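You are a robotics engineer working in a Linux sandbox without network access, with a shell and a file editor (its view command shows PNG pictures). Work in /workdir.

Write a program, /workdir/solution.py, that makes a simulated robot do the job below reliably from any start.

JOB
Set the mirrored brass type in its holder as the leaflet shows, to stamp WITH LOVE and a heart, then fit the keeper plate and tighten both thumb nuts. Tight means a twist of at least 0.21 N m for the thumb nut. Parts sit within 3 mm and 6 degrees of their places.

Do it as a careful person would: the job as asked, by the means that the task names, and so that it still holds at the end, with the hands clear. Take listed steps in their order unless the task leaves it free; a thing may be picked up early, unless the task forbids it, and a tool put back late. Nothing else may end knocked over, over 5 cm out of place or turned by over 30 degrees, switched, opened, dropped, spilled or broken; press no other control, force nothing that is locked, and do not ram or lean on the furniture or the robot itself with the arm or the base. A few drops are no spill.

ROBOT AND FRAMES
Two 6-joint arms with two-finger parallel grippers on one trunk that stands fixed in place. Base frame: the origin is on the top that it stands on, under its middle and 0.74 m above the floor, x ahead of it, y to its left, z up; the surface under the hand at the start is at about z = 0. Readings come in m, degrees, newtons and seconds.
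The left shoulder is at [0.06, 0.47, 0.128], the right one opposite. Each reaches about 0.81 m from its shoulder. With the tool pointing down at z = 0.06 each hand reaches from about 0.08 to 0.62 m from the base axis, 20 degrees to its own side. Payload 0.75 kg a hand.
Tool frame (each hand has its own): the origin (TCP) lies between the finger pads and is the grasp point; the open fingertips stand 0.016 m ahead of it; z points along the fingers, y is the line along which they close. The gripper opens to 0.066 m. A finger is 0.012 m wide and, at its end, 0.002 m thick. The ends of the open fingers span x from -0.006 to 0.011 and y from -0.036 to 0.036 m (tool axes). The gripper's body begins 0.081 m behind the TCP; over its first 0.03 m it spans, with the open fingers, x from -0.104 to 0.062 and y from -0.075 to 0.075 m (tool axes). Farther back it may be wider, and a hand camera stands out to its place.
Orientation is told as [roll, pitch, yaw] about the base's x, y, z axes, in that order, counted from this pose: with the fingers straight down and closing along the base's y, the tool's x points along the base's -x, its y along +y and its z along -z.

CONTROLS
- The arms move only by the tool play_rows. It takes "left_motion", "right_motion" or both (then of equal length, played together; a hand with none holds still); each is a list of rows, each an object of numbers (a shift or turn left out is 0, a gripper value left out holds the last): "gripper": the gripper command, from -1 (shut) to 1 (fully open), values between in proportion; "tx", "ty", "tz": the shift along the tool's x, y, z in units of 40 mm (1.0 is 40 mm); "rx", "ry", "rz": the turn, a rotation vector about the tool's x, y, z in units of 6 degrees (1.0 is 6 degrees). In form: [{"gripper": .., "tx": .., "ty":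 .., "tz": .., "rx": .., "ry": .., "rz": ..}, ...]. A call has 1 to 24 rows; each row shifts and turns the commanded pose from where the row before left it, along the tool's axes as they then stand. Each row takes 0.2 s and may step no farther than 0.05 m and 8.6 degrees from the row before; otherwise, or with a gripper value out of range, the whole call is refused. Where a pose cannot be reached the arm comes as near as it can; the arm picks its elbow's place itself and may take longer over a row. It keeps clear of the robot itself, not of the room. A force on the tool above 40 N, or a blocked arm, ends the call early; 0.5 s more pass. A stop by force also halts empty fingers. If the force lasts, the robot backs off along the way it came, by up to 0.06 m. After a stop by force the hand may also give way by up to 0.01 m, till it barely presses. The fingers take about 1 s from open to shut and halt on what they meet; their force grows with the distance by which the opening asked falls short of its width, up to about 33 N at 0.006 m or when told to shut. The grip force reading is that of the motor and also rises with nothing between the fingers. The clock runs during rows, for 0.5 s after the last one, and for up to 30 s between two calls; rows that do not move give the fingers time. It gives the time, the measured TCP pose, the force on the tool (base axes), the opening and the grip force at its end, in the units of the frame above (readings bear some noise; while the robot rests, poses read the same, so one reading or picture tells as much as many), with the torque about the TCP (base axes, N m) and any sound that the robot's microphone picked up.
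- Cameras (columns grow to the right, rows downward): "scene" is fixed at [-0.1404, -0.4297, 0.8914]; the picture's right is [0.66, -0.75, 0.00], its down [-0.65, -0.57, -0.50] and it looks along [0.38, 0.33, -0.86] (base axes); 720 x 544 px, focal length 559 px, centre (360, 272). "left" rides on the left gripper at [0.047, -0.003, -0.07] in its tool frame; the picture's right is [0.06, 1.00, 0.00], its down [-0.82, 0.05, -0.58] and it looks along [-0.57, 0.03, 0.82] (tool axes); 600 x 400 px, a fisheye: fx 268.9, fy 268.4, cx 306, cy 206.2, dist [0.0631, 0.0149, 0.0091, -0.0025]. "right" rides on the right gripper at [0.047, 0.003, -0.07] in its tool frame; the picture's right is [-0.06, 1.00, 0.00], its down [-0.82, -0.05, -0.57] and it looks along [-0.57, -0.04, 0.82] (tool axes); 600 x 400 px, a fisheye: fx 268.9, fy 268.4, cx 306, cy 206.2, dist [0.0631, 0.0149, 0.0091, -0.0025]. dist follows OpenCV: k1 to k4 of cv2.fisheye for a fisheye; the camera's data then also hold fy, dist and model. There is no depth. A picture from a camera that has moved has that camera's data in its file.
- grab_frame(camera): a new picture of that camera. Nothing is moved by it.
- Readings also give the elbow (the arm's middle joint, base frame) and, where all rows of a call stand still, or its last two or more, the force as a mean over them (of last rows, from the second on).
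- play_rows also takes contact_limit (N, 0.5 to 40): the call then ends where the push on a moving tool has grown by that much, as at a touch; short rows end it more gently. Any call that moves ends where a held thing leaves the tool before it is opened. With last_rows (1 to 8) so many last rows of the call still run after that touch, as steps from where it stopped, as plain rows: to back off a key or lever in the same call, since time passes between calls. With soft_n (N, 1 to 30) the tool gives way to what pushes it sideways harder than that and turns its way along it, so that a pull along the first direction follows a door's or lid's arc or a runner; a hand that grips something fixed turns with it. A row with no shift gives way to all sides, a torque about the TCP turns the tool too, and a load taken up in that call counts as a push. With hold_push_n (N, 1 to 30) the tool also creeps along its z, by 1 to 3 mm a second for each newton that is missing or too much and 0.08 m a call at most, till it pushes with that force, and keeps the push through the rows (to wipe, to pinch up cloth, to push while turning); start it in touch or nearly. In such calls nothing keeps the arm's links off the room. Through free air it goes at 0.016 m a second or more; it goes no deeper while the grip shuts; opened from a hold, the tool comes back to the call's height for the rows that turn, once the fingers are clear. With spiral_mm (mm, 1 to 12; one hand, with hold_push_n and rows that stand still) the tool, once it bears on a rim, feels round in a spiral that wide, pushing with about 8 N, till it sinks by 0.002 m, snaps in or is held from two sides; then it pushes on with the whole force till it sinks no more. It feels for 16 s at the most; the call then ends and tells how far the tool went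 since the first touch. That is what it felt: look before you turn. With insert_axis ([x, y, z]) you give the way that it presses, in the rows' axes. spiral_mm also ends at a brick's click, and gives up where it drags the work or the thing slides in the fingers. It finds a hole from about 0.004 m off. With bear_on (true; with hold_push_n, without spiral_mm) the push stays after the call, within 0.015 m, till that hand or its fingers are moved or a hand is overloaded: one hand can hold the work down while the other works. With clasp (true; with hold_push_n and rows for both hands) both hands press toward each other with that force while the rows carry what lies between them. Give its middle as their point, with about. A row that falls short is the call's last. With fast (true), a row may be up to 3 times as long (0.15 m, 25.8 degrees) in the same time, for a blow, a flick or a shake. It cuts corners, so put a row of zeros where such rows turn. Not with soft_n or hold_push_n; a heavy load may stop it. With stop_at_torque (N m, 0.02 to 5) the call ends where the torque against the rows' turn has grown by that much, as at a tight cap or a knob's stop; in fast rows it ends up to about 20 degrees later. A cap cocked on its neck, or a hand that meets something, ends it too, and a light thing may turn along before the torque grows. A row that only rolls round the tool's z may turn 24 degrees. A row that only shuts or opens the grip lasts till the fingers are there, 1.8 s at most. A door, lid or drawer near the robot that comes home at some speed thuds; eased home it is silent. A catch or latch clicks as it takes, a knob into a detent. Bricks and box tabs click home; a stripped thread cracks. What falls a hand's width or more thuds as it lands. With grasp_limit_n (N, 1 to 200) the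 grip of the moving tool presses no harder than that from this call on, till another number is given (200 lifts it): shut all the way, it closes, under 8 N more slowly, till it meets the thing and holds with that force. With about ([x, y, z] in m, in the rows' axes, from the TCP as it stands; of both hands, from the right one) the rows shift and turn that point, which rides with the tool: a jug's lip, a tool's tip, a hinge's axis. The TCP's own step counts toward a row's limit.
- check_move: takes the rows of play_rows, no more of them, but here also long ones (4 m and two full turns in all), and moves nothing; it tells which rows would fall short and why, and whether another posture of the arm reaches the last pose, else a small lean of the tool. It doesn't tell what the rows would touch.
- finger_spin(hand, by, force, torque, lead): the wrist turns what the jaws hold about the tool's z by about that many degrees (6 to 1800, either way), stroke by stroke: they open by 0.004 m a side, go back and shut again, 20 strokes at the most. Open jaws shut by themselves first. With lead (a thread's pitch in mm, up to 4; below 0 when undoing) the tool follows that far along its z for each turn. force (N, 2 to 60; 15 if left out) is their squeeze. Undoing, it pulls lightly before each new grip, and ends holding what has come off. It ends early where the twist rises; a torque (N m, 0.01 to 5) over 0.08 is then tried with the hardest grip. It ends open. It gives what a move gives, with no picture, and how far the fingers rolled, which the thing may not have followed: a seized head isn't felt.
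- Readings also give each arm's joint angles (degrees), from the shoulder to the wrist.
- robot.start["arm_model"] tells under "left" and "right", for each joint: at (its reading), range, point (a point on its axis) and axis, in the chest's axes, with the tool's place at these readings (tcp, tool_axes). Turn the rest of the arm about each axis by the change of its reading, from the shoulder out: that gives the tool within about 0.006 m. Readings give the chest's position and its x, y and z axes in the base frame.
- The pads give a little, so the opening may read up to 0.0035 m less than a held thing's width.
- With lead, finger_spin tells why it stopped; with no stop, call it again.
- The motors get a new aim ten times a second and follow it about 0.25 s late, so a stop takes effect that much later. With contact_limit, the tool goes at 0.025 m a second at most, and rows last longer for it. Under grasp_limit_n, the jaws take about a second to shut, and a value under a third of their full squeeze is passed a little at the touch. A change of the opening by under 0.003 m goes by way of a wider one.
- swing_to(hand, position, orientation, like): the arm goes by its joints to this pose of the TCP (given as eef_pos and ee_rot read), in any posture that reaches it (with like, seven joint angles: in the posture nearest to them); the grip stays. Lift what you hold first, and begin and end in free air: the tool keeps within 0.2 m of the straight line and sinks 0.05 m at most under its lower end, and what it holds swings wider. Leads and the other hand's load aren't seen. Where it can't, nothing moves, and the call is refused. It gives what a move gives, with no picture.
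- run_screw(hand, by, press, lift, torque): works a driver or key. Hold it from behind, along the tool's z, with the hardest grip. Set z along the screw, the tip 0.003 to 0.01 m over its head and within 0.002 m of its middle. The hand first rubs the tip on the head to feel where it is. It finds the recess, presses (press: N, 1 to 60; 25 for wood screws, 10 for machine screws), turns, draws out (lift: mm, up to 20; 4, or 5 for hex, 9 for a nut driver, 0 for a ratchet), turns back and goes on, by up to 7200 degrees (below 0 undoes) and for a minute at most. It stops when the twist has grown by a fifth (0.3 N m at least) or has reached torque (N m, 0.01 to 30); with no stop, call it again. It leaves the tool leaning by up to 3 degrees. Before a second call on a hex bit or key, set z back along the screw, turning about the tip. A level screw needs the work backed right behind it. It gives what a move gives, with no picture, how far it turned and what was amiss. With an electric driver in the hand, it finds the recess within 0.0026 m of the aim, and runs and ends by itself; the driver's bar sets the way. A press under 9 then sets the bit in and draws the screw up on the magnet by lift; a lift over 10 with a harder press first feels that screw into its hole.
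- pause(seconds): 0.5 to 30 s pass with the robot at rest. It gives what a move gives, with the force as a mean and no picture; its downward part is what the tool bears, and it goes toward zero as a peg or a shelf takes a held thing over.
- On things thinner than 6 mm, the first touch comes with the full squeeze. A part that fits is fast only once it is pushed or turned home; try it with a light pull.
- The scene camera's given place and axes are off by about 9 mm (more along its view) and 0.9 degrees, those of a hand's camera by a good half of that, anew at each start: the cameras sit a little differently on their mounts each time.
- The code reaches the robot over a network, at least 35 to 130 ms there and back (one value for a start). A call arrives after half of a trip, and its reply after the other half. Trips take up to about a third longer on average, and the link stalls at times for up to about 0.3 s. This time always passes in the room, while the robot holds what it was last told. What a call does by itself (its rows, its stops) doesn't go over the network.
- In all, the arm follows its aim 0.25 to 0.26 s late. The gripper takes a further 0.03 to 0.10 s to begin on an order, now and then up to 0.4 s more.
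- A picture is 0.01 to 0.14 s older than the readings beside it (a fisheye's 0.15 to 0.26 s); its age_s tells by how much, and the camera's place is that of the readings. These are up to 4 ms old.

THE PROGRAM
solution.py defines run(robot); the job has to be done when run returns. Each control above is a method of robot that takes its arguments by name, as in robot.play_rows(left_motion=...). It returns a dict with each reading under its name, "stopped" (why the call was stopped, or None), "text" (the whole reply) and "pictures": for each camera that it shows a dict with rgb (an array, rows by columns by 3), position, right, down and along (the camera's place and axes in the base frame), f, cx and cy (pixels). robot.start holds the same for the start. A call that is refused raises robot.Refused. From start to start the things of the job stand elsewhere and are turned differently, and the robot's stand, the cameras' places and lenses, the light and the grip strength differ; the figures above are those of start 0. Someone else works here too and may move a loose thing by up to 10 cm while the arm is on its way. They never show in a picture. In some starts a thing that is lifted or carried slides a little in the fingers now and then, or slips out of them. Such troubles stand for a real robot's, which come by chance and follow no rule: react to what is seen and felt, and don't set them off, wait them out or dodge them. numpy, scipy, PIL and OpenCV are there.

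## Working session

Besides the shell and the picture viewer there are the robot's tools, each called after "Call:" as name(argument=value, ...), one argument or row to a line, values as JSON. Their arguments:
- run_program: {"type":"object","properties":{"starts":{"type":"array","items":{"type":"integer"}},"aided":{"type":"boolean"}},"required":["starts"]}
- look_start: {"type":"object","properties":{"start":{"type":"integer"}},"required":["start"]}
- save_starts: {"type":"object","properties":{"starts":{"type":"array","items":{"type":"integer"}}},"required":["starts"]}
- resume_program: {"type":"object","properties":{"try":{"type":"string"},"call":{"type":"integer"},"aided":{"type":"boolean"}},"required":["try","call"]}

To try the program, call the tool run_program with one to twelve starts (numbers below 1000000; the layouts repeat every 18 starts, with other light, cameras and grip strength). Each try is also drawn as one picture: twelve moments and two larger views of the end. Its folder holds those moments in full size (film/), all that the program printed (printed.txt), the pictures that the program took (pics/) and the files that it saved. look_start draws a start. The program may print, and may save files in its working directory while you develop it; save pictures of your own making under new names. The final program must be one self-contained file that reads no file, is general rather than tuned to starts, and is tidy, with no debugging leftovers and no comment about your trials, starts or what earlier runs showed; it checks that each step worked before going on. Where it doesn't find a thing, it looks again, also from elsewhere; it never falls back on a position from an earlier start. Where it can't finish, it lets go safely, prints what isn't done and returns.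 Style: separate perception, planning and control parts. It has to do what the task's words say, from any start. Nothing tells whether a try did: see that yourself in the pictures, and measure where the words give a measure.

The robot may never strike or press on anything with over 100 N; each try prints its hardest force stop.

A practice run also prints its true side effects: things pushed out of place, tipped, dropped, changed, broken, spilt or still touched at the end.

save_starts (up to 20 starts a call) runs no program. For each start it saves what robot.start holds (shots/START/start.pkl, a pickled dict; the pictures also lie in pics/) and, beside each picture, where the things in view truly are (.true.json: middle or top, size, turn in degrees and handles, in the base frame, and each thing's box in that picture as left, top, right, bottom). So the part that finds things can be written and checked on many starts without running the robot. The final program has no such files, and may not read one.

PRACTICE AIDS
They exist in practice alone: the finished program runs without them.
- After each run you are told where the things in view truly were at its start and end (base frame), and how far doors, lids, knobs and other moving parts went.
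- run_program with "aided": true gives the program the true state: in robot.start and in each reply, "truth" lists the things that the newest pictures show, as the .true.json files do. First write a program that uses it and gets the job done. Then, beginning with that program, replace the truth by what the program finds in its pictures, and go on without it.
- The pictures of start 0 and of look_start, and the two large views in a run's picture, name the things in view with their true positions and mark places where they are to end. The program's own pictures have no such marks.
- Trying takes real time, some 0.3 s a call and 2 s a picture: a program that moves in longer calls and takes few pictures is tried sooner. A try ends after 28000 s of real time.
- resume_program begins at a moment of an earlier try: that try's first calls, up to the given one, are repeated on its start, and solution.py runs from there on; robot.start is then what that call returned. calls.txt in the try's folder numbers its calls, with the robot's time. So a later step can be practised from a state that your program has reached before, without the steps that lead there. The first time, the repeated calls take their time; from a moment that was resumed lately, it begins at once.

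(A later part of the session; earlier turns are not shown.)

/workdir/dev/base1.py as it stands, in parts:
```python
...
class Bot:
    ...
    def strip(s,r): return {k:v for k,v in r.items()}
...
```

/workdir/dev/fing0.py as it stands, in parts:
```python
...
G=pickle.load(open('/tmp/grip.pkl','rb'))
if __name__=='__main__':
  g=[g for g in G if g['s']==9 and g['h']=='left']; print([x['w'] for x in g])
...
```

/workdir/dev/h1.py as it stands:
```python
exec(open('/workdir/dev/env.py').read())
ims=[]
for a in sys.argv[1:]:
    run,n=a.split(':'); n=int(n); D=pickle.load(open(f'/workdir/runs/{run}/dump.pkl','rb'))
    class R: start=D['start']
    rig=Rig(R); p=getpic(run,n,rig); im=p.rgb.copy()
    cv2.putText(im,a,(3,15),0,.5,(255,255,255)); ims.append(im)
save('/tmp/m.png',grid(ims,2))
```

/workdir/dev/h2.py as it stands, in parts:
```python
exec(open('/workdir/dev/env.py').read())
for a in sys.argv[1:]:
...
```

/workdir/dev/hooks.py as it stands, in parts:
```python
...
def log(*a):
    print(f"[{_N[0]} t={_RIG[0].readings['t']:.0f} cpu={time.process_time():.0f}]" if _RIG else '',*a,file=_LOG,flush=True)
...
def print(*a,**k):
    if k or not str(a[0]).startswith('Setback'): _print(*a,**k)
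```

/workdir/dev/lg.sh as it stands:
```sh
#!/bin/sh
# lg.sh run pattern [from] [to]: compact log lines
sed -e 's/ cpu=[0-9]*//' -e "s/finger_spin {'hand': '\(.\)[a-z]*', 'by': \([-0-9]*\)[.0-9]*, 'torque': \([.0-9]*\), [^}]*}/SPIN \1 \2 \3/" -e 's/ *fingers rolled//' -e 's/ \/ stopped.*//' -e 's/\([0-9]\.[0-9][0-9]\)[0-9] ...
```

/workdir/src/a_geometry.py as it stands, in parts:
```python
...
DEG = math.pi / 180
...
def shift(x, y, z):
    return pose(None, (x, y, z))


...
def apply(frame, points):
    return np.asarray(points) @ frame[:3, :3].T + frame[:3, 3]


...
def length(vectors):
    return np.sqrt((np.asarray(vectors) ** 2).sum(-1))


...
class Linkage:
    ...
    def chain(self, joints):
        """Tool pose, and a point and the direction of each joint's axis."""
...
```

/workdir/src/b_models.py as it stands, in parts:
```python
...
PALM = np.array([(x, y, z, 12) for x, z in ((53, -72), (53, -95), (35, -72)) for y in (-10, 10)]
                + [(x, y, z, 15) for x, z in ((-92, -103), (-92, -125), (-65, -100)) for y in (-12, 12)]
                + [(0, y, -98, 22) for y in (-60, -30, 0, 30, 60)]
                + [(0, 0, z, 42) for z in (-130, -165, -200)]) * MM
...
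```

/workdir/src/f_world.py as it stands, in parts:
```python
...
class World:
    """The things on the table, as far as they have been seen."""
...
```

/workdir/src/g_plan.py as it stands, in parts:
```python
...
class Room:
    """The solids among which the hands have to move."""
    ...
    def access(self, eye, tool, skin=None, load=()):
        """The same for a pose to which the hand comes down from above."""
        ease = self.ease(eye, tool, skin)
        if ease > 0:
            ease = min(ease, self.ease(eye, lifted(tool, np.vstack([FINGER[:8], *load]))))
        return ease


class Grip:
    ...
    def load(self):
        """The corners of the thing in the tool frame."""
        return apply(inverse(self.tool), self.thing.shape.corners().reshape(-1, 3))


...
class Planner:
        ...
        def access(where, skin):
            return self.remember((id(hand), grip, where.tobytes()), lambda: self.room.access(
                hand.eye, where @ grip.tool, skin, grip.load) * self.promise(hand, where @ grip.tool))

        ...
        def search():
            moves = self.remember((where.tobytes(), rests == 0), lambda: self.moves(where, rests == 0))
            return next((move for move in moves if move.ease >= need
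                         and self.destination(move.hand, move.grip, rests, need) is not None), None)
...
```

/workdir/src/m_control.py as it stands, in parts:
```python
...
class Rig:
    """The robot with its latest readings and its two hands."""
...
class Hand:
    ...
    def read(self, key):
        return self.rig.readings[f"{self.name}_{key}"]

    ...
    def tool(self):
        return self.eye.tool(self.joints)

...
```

Call:
run_program(
  starts=[21],
  aided=true,
)

```text
start 21: the program ran to its end; ended at 56 s after 420 calls; force stops 0; side effects: none; picture: runs/025_start21/film.png
truly, at the start (base frame, m): steel type holder middle [0.202, 0.01, 0.027], turned -90.0 degrees; letter w type block middle [0.351, -0.019, 0.025], turned 17.0 degrees; letter i type block middle [0.114, -0.021, 0.017], turned 14.0 degrees; letter t type block middle [0.377, -0.2, 0.025], turned 20.0 degrees; letter h type block middle [0.317, -0.191, 0.025], turned 115.0 degrees; blank type block middle [0.094, 0.198, 0.013], turned 97.0 degrees; letter l type block middle [0.289, -0.34, 0.007], turned 116.0 degrees; letter o type block middle [0.392, 0.351, 0.017], turned 115.0 degrees; letter v type block middle [0.377, -0.253, 0.025], turned -66.0 degrees; letter e type block middle [0.347, -0.088, 0.025], turned 140.0 degrees; heart type block middle [0.112, 0.276, 0.007], turned -155.0 degrees; black keeper plate middle [0.29, 0.01, 0.023], turned -90.0 degrees; thumb nut middle [0.397, 0.051, 0.011], turned 172.0 degrees; thumb nut middle [0.369, 0.135, 0.015], turned -73.0 degrees; type board middle [0.27, 0.01, 0.01], turned -90.0 degrees; type leaflet middle [0.554, 0.008, 0.133], turned -89.0 degrees
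truly, at the end (base frame, m): steel type holder middle [0.202, 0.01, 0.027], turned -90.0 degrees; letter w type block middle [0.351, -0.019, 0.025], turned 17.0 degrees; letter i type block middle [0.114, -0.021, 0.017], turned 14.0 degrees; letter t type block middle [0.377, -0.2, 0.025], turned 20.0 degrees; letter h type block middle [0.317, -0.191, 0.025], turned 115.0 degrees; blank type block middle [0.094, 0.198, 0.013], turned 97.0 degrees; letter l type block middle [0.289, -0.34, 0.007], turned 116.0 degrees; letter o type block middle [0.392, 0.351, 0.017], turned 115.0 degrees; letter v type block middle [0.377, -0.253, 0.025], turned -66.0 degrees; letter e type block middle [0.347, -0.088, 0.025], turned 140.0 degrees; heart type block middle [0.112, 0.276, 0.007], turned -155.0 degrees; black keeper plate middle [0.29, 0.01, 0.023], turned -90.0 degrees; thumb nut middle [0.397, 0.051, 0.011], turned 172.0 degrees; thumb nut middle [0.369, 0.135, 0.015], turned -73.0 degrees; type board middle [0.27, 0.01, 0.01], turned -90.0 degrees; type leaflet middle [0.554, 0.008, 0.133], turned -89.0 degrees
```

```bash
cd /workdir; cat > dev/sc1.py <<'E'
exec(open('/workdir/dev/env.py').read())
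import re
out,st=pickle.load(open(glob.glob('/workdir/runs/025_*/scan.pkl')[0],'rb'))
class R: start=st
rig=Rig(R); w=World(dict(board=shift(.28,0,0),holder=shift(.5,0,0),keeper=shift(.5,0,0)),shift(.7,0,0),[(.06,.47),(.06,-.47)]); room=Room(w)
S=[]
for hn,qs,t in out:
    h=rig.hands[hn=='right']; m=re.search(r'short: row ([\d, ]+) \(row \d+: ([^;]*)',t); bad=[int(x) for x in m[1].split(',')] if m else []
    S.append((h,qs,bad,m and m[2]))
print(len(S),sum(bool(s[2]) for s in S),sum(18 in s[2] for s in S),{s[3] for s in S})
if __name__=='__main__' and len(sys.argv)<2:
  for h,qs,bad,why in [s for s in S if 18 in s[2]][:45]:
    k=18
    while k-1 in bad: k-=1
    T=h.eye.tool(qs[k]); ch=h.linkage.chain(qs[k])[1]; m=[1,h.side,1]; I=lambda v:str(np.round(v).astype(int).tolist()).replace(' ','')
    print(h.name[0],k,bad[0],f'{room.access(h.eye,h.eye.tool(qs[-1])):.1f}','tcp',I(T[:3,3]*1e3*m),'z',I(T[:3,2]*100*m),'x',I(T[:3,0]*100*m),'wr',I(ch[3]*1e3*m),'q',I(qs[k][:3]/DEG*[h.side,1,1]))
E
python3 dev/sc1.py
```

```text
420 37 36 {None, 'the arm would meet the other arm', "the arm would meet the robot's body", 'joint 6 at its end (1 is at the shoulder)'}
l 12 12 0.9 tcp [102,336,66] z [70,19,-69] x [71,-28,64] wr [-37,298,204] q [-119,1,139]
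l 18 18 1.0 tcp [79,299,18] z [-19,-11,-98] x [-94,-26,21] wr [117,321,213] q [-69,-9,145]
l 11 11 1.0 tcp [154,394,74] z [-16,49,-86] x [98,-3,-20] wr [186,295,245] q [-54,-3,132]
r 11 11 0.5 tcp [217,411,74] z [43,59,-68] x [-7,78,62] wr [131,293,211] q [-68,-2,140]
l 15 15 1.0 tcp [217,430,42] z [-15,9,-98] x [-23,97,12] wr [246,412,239] q [-17,-6,137]
l 15 15 0.5 tcp [75,19,42] z [-28,1,-96] x [-12,-99,2] wr [130,16,234] q [-81,39,78]
r 10 10 1.0 tcp [81,367,82] z [-62,45,-65] x [-34,-89,-29] wr [204,277,211] q [-53,7,130]
l 12 12 0.1 tcp [229,178,66] z [-6,-53,-84] x [99,-16,3] wr [241,285,234] q [-46,6,125]
r 18 18 0.5 tcp [201,357,18] z [42,9,-91] x [-29,96,-4] wr [118,340,199] q [-66,-9,150]
l 18 18 0.9 tcp [208,410,18] z [13,-12,-98] x [-84,52,-17] wr [182,433,215] q [-17,-17,151]
l 16 16 1.0 tcp [202,383,34] z [-17,5,-98] x [7,100,4] wr [236,374,231] q [-29,-4,136]
l 15 15 0.8 tcp [230,88,42] z [1,-75,-67] x [79,41,-45] wr [228,237,175] q [-54,20,123]
l 15 15 1.0 tcp [82,13,42] z [-37,27,-89] x [-74,50,46] wr [156,-40,220] q [-79,51,59]
l 17 17 1.0 tcp [151,362,26] z [-63,-40,-67] x [-55,83,2] wr [276,443,159] q [-7,15,137]
l 18 18 1.0 tcp [140,315,18] z [33,-11,-94] x [-24,95,-20] wr [74,337,205] q [-84,-13,151]
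r 16 16 1.0 tcp [69,5,34] z [-44,-50,-75] x [32,-86,39] wr [157,105,183] q [-75,31,102]
r 7 7 1.0 tcp [211,39,120] z [-63,1,-77] x [2,-100,-3] wr [337,37,274] q [-57,46,56]
r 6 6 1.0 tcp [257,64,151] z [-37,23,-90] x [32,94,11] wr [332,17,331] q [-59,48,42]
l 12 12 1.0 tcp [122,351,66] z [12,73,-67] x [98,1,18] wr [99,205,200] q [-82,13,126]
r 12 12 0.8 tcp [84,318,66] z [8,-2,-100] x [92,39,7] wr [67,321,265] q [-87,-21,141]
r 6 6 0.8 tcp [269,82,150] z [-17,29,-94] x [99,6,-16] wr [303,24,338] q [-61,43,50]
r 15 15 1.0 tcp [89,305,42] z [-21,-17,-96] x [69,68,-27] wr [130,339,234] q [-62,-16,145]
r 10 10 0.5 tcp [205,427,82] z [-4,7,-100] x [21,97,6] wr [214,413,281] q [-20,-20,137]
r 11 11 1.0 tcp [60,347,74] z [-29,61,-74] x [90,44,1] wr [118,225,221] q [-77,7,127]
l 8 8 1.0 tcp [133,353,98] z [-64,0,-77] x [-76,17,63] wr [261,353,251] q [-30,-1,128]
l 10 10 1.0 tcp [179,387,82] z [-34,45,-82] x [-25,-89,-38] wr [247,297,247] q [-43,4,125]
l 16 16 1.0 tcp [85,279,34] z [8,-29,-95] x [88,48,-7] wr [69,336,225] q [-86,-18,148]
r 14 14 0.2 tcp [66,265,50] z [65,-39,-65] x [60,-25,76] wr [-65,342,180] q [-134,3,144]
r 10 10 1.0 tcp [103,311,82] z [56,-14,-81] x [55,80,24] wr [-9,340,244] q [-118,-18,144]
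r 16 16 1.0 tcp [198,369,34] z [0,0,-100] x [6,-100,0] wr [198,368,234] q [-36,-11,141]
r 11 11 1.0 tcp [79,317,74] z [54,1,-84] x [71,54,46] wr [-28,316,242] q [-120,-11,139]
r 14 14 1.0 tcp [96,226,50] z [45,-38,-81] x [32,-77,55] wr [7,302,212] q [-108,-5,143]
r 10 10 1.0 tcp [63,343,82] z [45,23,-86] x [84,-44,32] wr [-28,297,254] q [-117,-9,135]
l 16 16 1.0 tcp [109,291,34] z [-4,-30,-95] x [92,-38,8] wr [118,351,224] q [-64,-18,149]
l 9 9 1.0 tcp [88,379,90] z [-51,47,-72] x [-76,-63,13] wr [190,284,233] q [-55,1,131]
r 10 10 1.0 tcp [190,421,82] z [-26,6,-96] x [-9,99,9] wr [243,408,274] q [-19,-12,133]
```

```bash
cd /workdir; cat > dev/sc2.py <<'E'
import sys; sys.argv.append('x')
exec(open('/workdir/dev/sc1.py').read())
def feats(h,q):
    T=h.eye.tool(q); sh,el,wr=h.linkage.chain(q)[1][1:4]; P=apply(T,PALM[:,:3]); r=PALM[:,3]; c=np.array([.06,.47*h.side,0])
    def seg(a,b): d=b-a; t=np.clip((P-a)@d/(d@d),0,1); return length(P-a-t[:,None]*d)-r
    groups=[slice(0,6),slice(6,12),slice(12,17),slice(17,20)]
    return [seg(c,c+[0,0,.13])[g].min() for g in groups]+[seg(sh,el)[g].min() for g in groups]
ok=[];bad=[]
for h,qs,b,why in S:
    if not b: ok.append(np.min([feats(h,q) for q in qs[8:]],0))
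    elif 'body' in why and abs(h.eye.tool(qs[-1])[1,3])>.2: bad.append(feats(h,qs[b[0]]))
ok,bad=np.array(ok)*1e3,np.array(bad)*1e3
np.set_printoptions(precision=0)
print('ok lowest'); print(np.sort(ok,0)[[0,1,2,4,8,16]].astype(int)); lim=np.sort(ok,0)[2]
for b in bad: print(b.astype(int),np.argmin(b-lim),int((b-lim).min()))
E
python3 dev/sc2.py
```

```text
420 37 36 {None, 'the arm would meet the other arm', 'joint 6 at its end (1 is at the shoulder)', "the arm would meet the robot's body"}
ok lowest
[[  78   75   90   96   78   75   90   91]
 [  85   82   94  102   85   81   94  103]
 [  89   87   99  110   89   87   99  111]
 [ 103   99  107  118  103   97  106  117]
 [ 118  114  114  128  117  113  114  128]
 [ 131  128  124  142  129  124  124  139]]
[ 137  128   79  125  136  131   76  123] 6 -23
[ 150  148   82  121  153  150   84  121] 2 -16
[ 163  113  126  147  163  103  118  142] 5 16
[ 116  183   98  130  114  185   98  128] 2 -1
[ 133  194  109  145  133  194  109  145] 2 9
[ 160  122  138  152  160  104  120  142] 5 17
[  94  200  124  108   98  201  131  108] 7 -2
[  79  190  118   97   82  190  119   97] 3 -13
[ 140  195  111  149  142  195  111  148] 2 11
[  96  207  128  139  105  208  123  137] 0 6
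[  88  200  129  103   93  200  131  103] 7 -7
[ 173  170  139  178  169  165  118  165] 6 19
[ 124  159   78  122  124  160   79  123] 2 -20
[ 119  170   83  115  119  170   84  116] 2 -15
[ 136  158   89  137  137  158   88  136] 6 -10
[ 140  194  132  168  138  188  113  157] 6 14
[ 126  206  137  164  115  206  133  154] 4 26
[ 180  169  145  182  179  152  130  169] 6 31
[ 131  174   92  115  131  174   93  115] 2 -7
[ 163  152   95  131  160  164   97  130] 2 -3
[  92  183   98  112   92  183   98  112] 6 -1
[ 176  105  109  132  178  106  109  133] 2 9
[ 107  183   97  128  107  183   98  127] 2 -1
[ 227  110  159  150  227  112  159  140] 1 23
[ 141  131   95  136  141  131   86  133] 6 -12
[ 172   85  101  111  174   85  103  111] 1 -1
[ 135  141  113  145  133  138   91  136] 6 -7
[ 125  184  110  148  126  184  105  145] 6 5
```

```bash
cd /workdir; python3 - <<'E'
import re,glob,numpy as np
for f in sorted(glob.glob('/workdir/runs/018_*/log.txt')):
    L=[l for l in open(f) if ' row [' in l or ' keeper ' in l or 'combed' in l]; print(f[14:25])
    rows=[l for l in L if 'heart:' in l or ' keeper ' in l[:40] and 'approach' not in l and 'pick' not in l]
    first=[re.findall(r'\w+:\[ *(\S+) +(\S+) *\]',l)[-1][1] for l in L if ' row [' in l][:10]
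    print('   set at',' '.join(f'{float(x):.1f}' for x in first))
    for l in rows[:7]:
        m=re.findall(r'\w+:\[ *(\S+) +(\S+) *\]',l)
        print('  ',l[:5],' '.join(f'{float(y):.1f}' for x,y in m) if m else l.split(']',1)[1].strip()[:50], re.search(r'row (\[.*?\])',l)[1] if m else '')
E
```

```text
018_start18
   set at -0.0 -0.0 -0.4 0.1 0.4 1.0 -0.9 0.1 -0.7 -1.9
   [239  -0.1 -0.5 0.1 -0.0 0.4 -0.3 -0.9 -1.3 -1.7 -1.9 ['W', 'I', 'T', 'H', 'L']
   [250  -0.1 -0.8 -0.5 -0.8 0.4 -1.4 -1.8 -2.0 -2.4 -1.9 ['W', 'heart']
   [250  keeper 0 1 -1.048131397286784 -0.39044936370587857 
   [264  -0.1 -0.8 -1.2 -1.6 0.4 -2.3 -2.9 -3.3 -3.7 -4.3 ['W']
   [264  keeper 1 1 -1.048131397286784 -0.8356849036889755 
   [275  -0.1 -0.6 -1.1 -1.5 0.4 -2.1 -2.6 -3.0 -3.5 -3.7 ['W']
018_start19
   set at 0.3 0.6 0.4 0.1 0.0 0.5 0.1 1.0 1.0 0.0
   [254  0.3 -0.1 -0.6 -0.8 0.0 0.1 -0.7 -0.0 -0.2 0.0 ['W', 'I', 'T', 'H', 'L']
   [264  0.1 -0.4 -1.1 -1.2 0.0 -0.4 -1.0 -0.2 -0.5 0.0 ['heart']
   [264  keeper 0 1 0.16757928831032803 0.00393686512144820 
   [275  0.6 0.1 -0.3 -0.6 0.0 -0.3 -0.9 -0.3 -0.5 0.0 ['heart']
018_start20
   set at 0.2 -0.6 0.3
018_start21
   set at 1.3 -0.8 1.2 0.2 -0.3 0.3 0.6 -0.4 0.8 -0.7
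   [286  -0.1 -0.7 -0.7 -0.6 -0.3 -1.1 -1.2 -0.8 -1.1 -0.7 ['W', 'I', 'T', 'H']
   [296  -0.3 -0.5 -0.5 -0.8 -0.3 -0.7 -1.3 -0.9 -1.0 -0.7 ['heart']
   [296  keeper 0 1 -0.38550749262146466 0.4012300898295132 
   [304  0.1 -0.1 -0.3 -0.6 -0.3 -0.6 -1.2 -0.9 -1.0 -0.7 ['heart']
018_start24
   set at 0.3 -0.0 0.6 0.4 0.1 1.3 -0.1 0.7 1.0 0.5
   [345  0.5 -0.3 -0.2 0.7 0.1 0.3 -0.2 -0.6 -0.8 0.5 []
   [356  0.5 -0.7 -1.0 0.1 0.1 -0.4 -0.8 -1.2 -1.5 0.5 ['W', 'heart']
   [356  keeper 0 1 0.5021726022254105 0.1358202923978067 
   [364  0.5 -0.5 -0.6 0.4 0.1 0.0 -0.3 -0.7 -1.0 0.6 ['W']
018_start27
   set at 0.7 0.1 -0.3 -0.0 -0.6 0.9 -2.2 0.4 -0.1 0.2
   [306  -0.3 -0.6 -0.5 -0.8 -0.6 -1.1 -1.4 -0.7 -0.4 0.2 []
   [316  -0.7 -0.9 -0.8 -1.0 -0.6 -1.4 -1.6 -0.8 -0.3 0.2 ['heart']
   [316  keeper 0 1 -0.04696437736958353 0.1978777318331266 
   [326  0.0 -0.3 -0.7 -0.9 -0.6 -1.1 -1.6 -0.9 -0.5 0.2 ['heart']
018_start30
   set at 0.3 0.1 -0.8 -0.8 -0.5 0.5 0.2 -0.4 -0.5 0.2
   [270  -0.1 0.1 -0.8 0.1 -0.5 0.1 -0.5 -0.5 -0.6 0.2 ['W']
   [281  -0.1 0.0 -0.4 -0.2 -0.5 0.1 -0.0 0.1 0.2 0.2 ['W', 'heart']
   [281  keeper 0 1 0.07735682872385408 0.28449687384500666 
   [289  -0.1 0.1 -0.3 -0.1 -0.5 0.3 0.1 0.1 0.1 -0.2 ['W']
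018_start33
   set at -0.8 0.3 1.3 -1.1 -0.1 0.1 -0.1 0.9 -0.5 -0.1
   [332  0.0 -0.1 -0.6 -0.7 -0.1 -0.8 -1.5 -1.9 -2.1 -0.1 []
   [344  0.0 -0.3 -0.7 -0.6 -0.1 -0.9 -1.5 -1.8 -2.1 0.2 ['W']
   [344  keeper 0 1 -0.020147435384240686 -0.62994793986096 
   [354  0.0 -0.5 -0.6 -0.7 -0.1 -1.0 -1.5 -1.9 -2.2 -0.5 ['W']
```

```bash
cd /workdir; W=130 dev/lg.sh 018_start18 'steer|combed|held|holder|keeper|pick' 240 276; python3 dev/h1.py 018_start18:239 018_start18:250 018_start18:248 018_start18:264
```

```text
[242 t=401] approach keeper keeper False True [ 0.07 0.39 -0.01 0. 0. 0.09]
[244 t=404] pick keeper right ease 1.00 open 58 lean 0 err [-1.34 -1.77 -1.22 0.01 0.01 0.01]
[248 t=410] held True [ 2.8 0.01 0.11 -0.09 -0.39 -0.04]
[250 t=412] keeper 0 1 -1.04 -0.39
[252 t=416] steer [0 0 0] [-0.25 1.72 1.16] [ 0.13 -0.19 0.25] 1.1
[253 t=416] steer [0 0 0] [0.08 0.3 0.65] [ 0.12 0.22 -0.1 ] 0.0
[254 t=420] combed [-1.42 -0.09 18.96] -0.5
[255 t=422] steer [ 0. -0.52 11. ] [-0.43 0.46 14.97] [0.1 0.08 0.04] 9.7
[256 t=423] steer [ 1. -0.52 11. ] [ 0.14 0.19 14.98] [ 0.1 0.08 -0.06] 9.9
[257 t=425] steer [-1. -0.52 11. ] [-1.06 -0.55 14.83] [ 0.39 -0.04 -0.16] 12.1
[258 t=427] steer [ 0. 0.68 11. ] [-0.89 0.24 14.87] [0.1 0.08 0.14] 9.0
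[259 t=429] steer [ 0. -1.72 11. ] [-0.9 -0.94 14.75] [0.3 0.07 0.14] 12.1
[262 t=432] held True [ 0.54 -0.1 0.11 -0.46 -0.84 -0.09]
[264 t=434] keeper 1 1 -1.04 -0.83
[266 t=438] steer [0 0 0] [-0.56 1.56 1.34] [0.2 0.11 0.08] 1.0
[267 t=439] steer [0 0 0] [-0.9 0.85 -0.05] [ 0.16 0.11 -0.06] -0.8
[268 t=442] combed [-1.25 -0.79 16.36] -1.6
[269 t=444] steer [ 0. -0.52 11. ] [-0.02 0.27 14.89] [ 0.38 -0.13 -0.14] 11.9
[270 t=445] steer [ 1. -0.52 11. ] [ 0.26 -0.22 14.92] [ 0.19 -0.01 0.07] 9.5
[271 t=447] steer [-1. -0.52 11. ] [-1.14 2. 13.25] [ 0.67 -0.36 -0.24] 0.7
[272 t=449] steer [-1. -0.52 1. ] [-1.17 1.86 2.27] [ 0.67 -0.26 -0.14] 1.2
```

View /tmp/m.png

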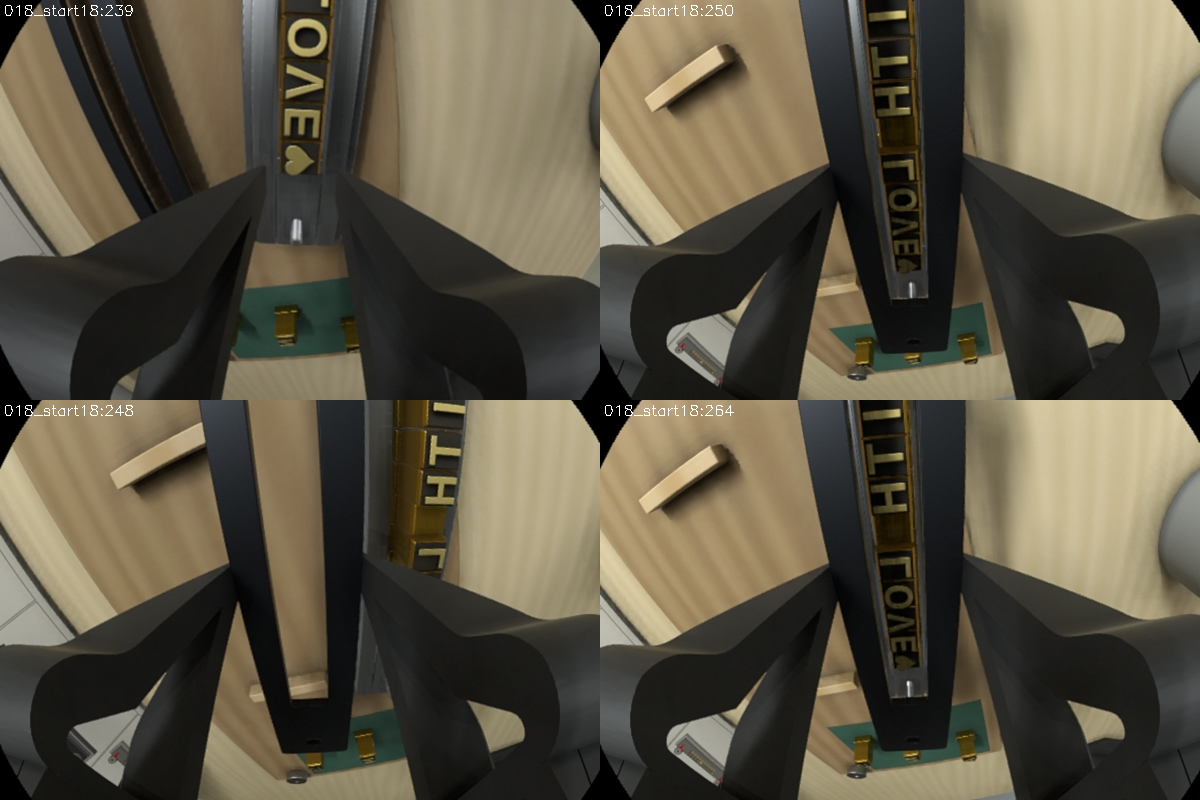

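```bash
cd /workdir; python3 - <<'E'
import re,glob,numpy as np
lead=[];H=[]
for f in sorted(glob.glob('/workdir/runs/01[48]_*/log.txt')+glob.glob('/workdir/runs/02[23]_*/log.txt')):
    L=open(f).read().split('\n'); k=[i for i,l in enumerate(L) if 'pick keeper' in l]
    if k:
        h=[l for l in L[k[0]:k[0]+6] if ' held ' in l]; s=[l for l in L[k[0]:] if re.search(r'steer \[[^\]]* 1\.? *\]',l)]
        print(f[14:25],re.sub(' +',' ',h[0].split('held')[1]) if h else '', '| down at',re.sub(' +',' ',s[0].split(']')[2]) if s else '')
    name=None
    for l in L:
        m=re.search(r'\] pick (\S+)',l); name=m[1] if m else name
        m=re.search(r"in hand \[\((\S+), '(\w+)'\), \((\S+), '(\w+)'\)",l)
        if m and name!='blank': lead.append((float(m[3]),float(m[3])-float(m[1]),m[4]==name))
        m=re.search(r'held (\w+) \[(.*)\]',l)
        if m and name!='keeper': H.append([m[1]=='True',name=='nut']+list(map(float,m[2].split())))
a=np.array(lead); print(len(a),a[:,2].mean(),np.sort(a[:,0])[:5],np.sort(a[:,1])[:5].round(2))
H=np.array(H); print(len(H),H[:,0].mean()); 
for k in(0,1): b=H[H[:,1]==k][:,2:]; print(len(b),b.mean(0).round(1),b.std(0).round(1),np.abs(b).max(0).round(1))
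E
```

```text
014_start8/  True [-0.02 -0.52 1.93 -1.61 0.36 0.24] | down at 
018_start18  True [ 2.8 0.01 0.11 -0.09 -0.39 -0.04] | down at  [-1.17 1.86 2.27
018_start19  True [ 1.54 0.33 2.14 1.78 -0. -0.14] | down at  [-0.76 0.52 3.54
018_start21  True [ 0.99 -0.66 0.78 -2.57 -0.4 -0.1 ] | down at  [-0.26 -0.04 1.92
018_start24  True [-0.37 0.26 0.53 1.18 0.14 -0.11] | down at  [-0.41 1.19 1.3 
018_start27  True [ 1.88 -0.09 1.49 -0.44 -0.2 -0.13] | down at  [ 0.86 -0.66 1.92
018_start30  True [ 0.16 0.08 0.97 0.14 0.28 -0.11] | down at  [-1.11 -0.35 3.73
018_start33  True [ 2.29 -0.35 0.15 -1.08 -0.63 -0.28] | down at  [0.77 2.08 2.89
023_start0/  True [ 1.7 0.02 1.03 -0.22 0.07 -0.36] | down at  [1.3 0.65 1.99
023_start1/  True [2.08 0.25 1.33 1.47 0.06 0.11] | down at  [0.4 0.12 3.41
023_start14  True [ 0.4 -0.19 2.07 -0.41 0.1 0.04] | down at  [-0.01 0.03 3.13
023_start4/  True [ 1.52 0.1 1.11 0.62 0.12 -0.05] | down at  [ 0.03 -0.38 3.3 
66 1.0 [0.71 0.76 0.78 0.81 0.82] [0.02 0.07 0.08 0.09 0.09]
214 0.9953271028037384
128 [ 0.2 -0.   0.6 -0.1  0.3  0. ] [0.7 0.1 0.9 0.5 1.3 0.4] [2.6 0.5 2.4 1.3 6.4 1.8]
86 [ 0.4  0.   0.1  0.1  0.5 -0. ] [0.8 0.2 0.6 0.7 1.2 0.1] [2.9 0.6 1.3 2.5 3.5 0.2]
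```

```bash
cd /workdir; python3 - <<'E'
import re,glob,numpy as np,collections
W=collections.defaultdict(list)
for f in sorted(glob.glob('/workdir/runs/01[2348]_*/log.txt')+glob.glob('/workdir/runs/02[23]_*/log.txt')):
    for l in open(f):
        m=re.search(r'\] pick (\S+)',l); name=m[1] if m else (name if 'name' in dir() else None)
        m=re.search(r'width (\S+) (\S+)',l)
        if m: W[{'nut':'nut','keeper':'keeper','None':'lying'}.get(name,'block')].append((float(m[1]),float(m[2])))
for k,v in W.items(): v=np.array(v); print(k,len(v),np.percentile(v[:,0],[0,2,10,50,90,98,100]).round(1),np.percentile(v[:,1],[0,10,50,90,100]))
E
sed -n 1,200p src/a_geometry.py | grep -nE '^def |^class |^[A-Z_]+ ?[=,]|    def ' | tr '\n' ';'; sed -n '/^def stiffness/,/^$/p' src/a_geometry.py; head -20 src/a_geometry.py
```

```text
block 106 [-1.4 -1.3 -1.2 -0.9 -0.7 -0.5 -0.5] [20.5  20.95 27.65 33.15 33.7 ]
lying 28 [-1.2 -1.1 -1.1 -1.  -0.7 -0.6 -0.6] [20.5  20.77 30.   33.03 33.4 ]
keeper 12 [-0.9 -0.9 -0.8 -0.8 -0.6 -0.6 -0.6] [20.3  21.3  31.2  32.98 33.  ]
nut 59 [-27.4 -23.4  -2.6  -2.1  -0.6  -0.3  -0.2] [21.   22.44 30.   33.1  33.6 ]
15:MM = 1e-3;16:DEG = math.pi / 180;17:UP = np.array([0.0, 0.0, 1.0]);20:class Setback(Exception):;28:def rot_x(angle):;33:def rot_y(angle):;38:def rot_z(angle):;43:def rotation(vector):;47:def rotation_vector(matrix):;51:def pose(matrix=None, place=(0, 0, 0)):;59:def shift(x, y, z):;63:def raised(frame, height):;67:def inverse(frame):;71:def apply(frame, points):;75:def step_pose(step):;80:def step_between(first, second):;86:def adjoint(frame):;95:def cross(a, b):;99:def length(vectors):;103:def unit(vectors):;107:def wrap(angle):;111:def heading(vector):;115:def tilt_of(vector):;120:def stiffness(*spreads):;125:TOOL_DOWN = np.diag([-1.0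, 1.0, -1.0]);128:def tool_pose(place, yaw=0.0, pitch=0.0, roll=0.0):;133:class Linkage:;136:    def __init__(self, start, hand):;147:    def chain(self, joints):;158:    def forward(self, joints):;161:    def jacobian(self, joints):;166:    def solve(self, tool):;179:    def margin(self, joints):;def stiffness(*spreads):
    """Information matrix of independent values with these standard deviations."""
    return np.diag(1 / np.concatenate([np.atleast_1d(s) for s in spreads]) ** 2)

"""Set mirrored brass type in its holder, fit the keeper plate and tighten both thumb nuts.

The file has five parts: geometry, the models of the things, perception, planning and control;
the job itself follows at the end. Lengths are in metres, angles in radians, poses are 4x4
matrices. The world frame has the table top at z = 0 and lies close to the robot's base frame.
"""
import copy
import functools
import itertools
import math

import cv2
import numpy as np

MM = 1e-3
DEG = math.pi / 180
UP = np.array([0.0, 0.0, 1.0])


class Setback(Exception):
```

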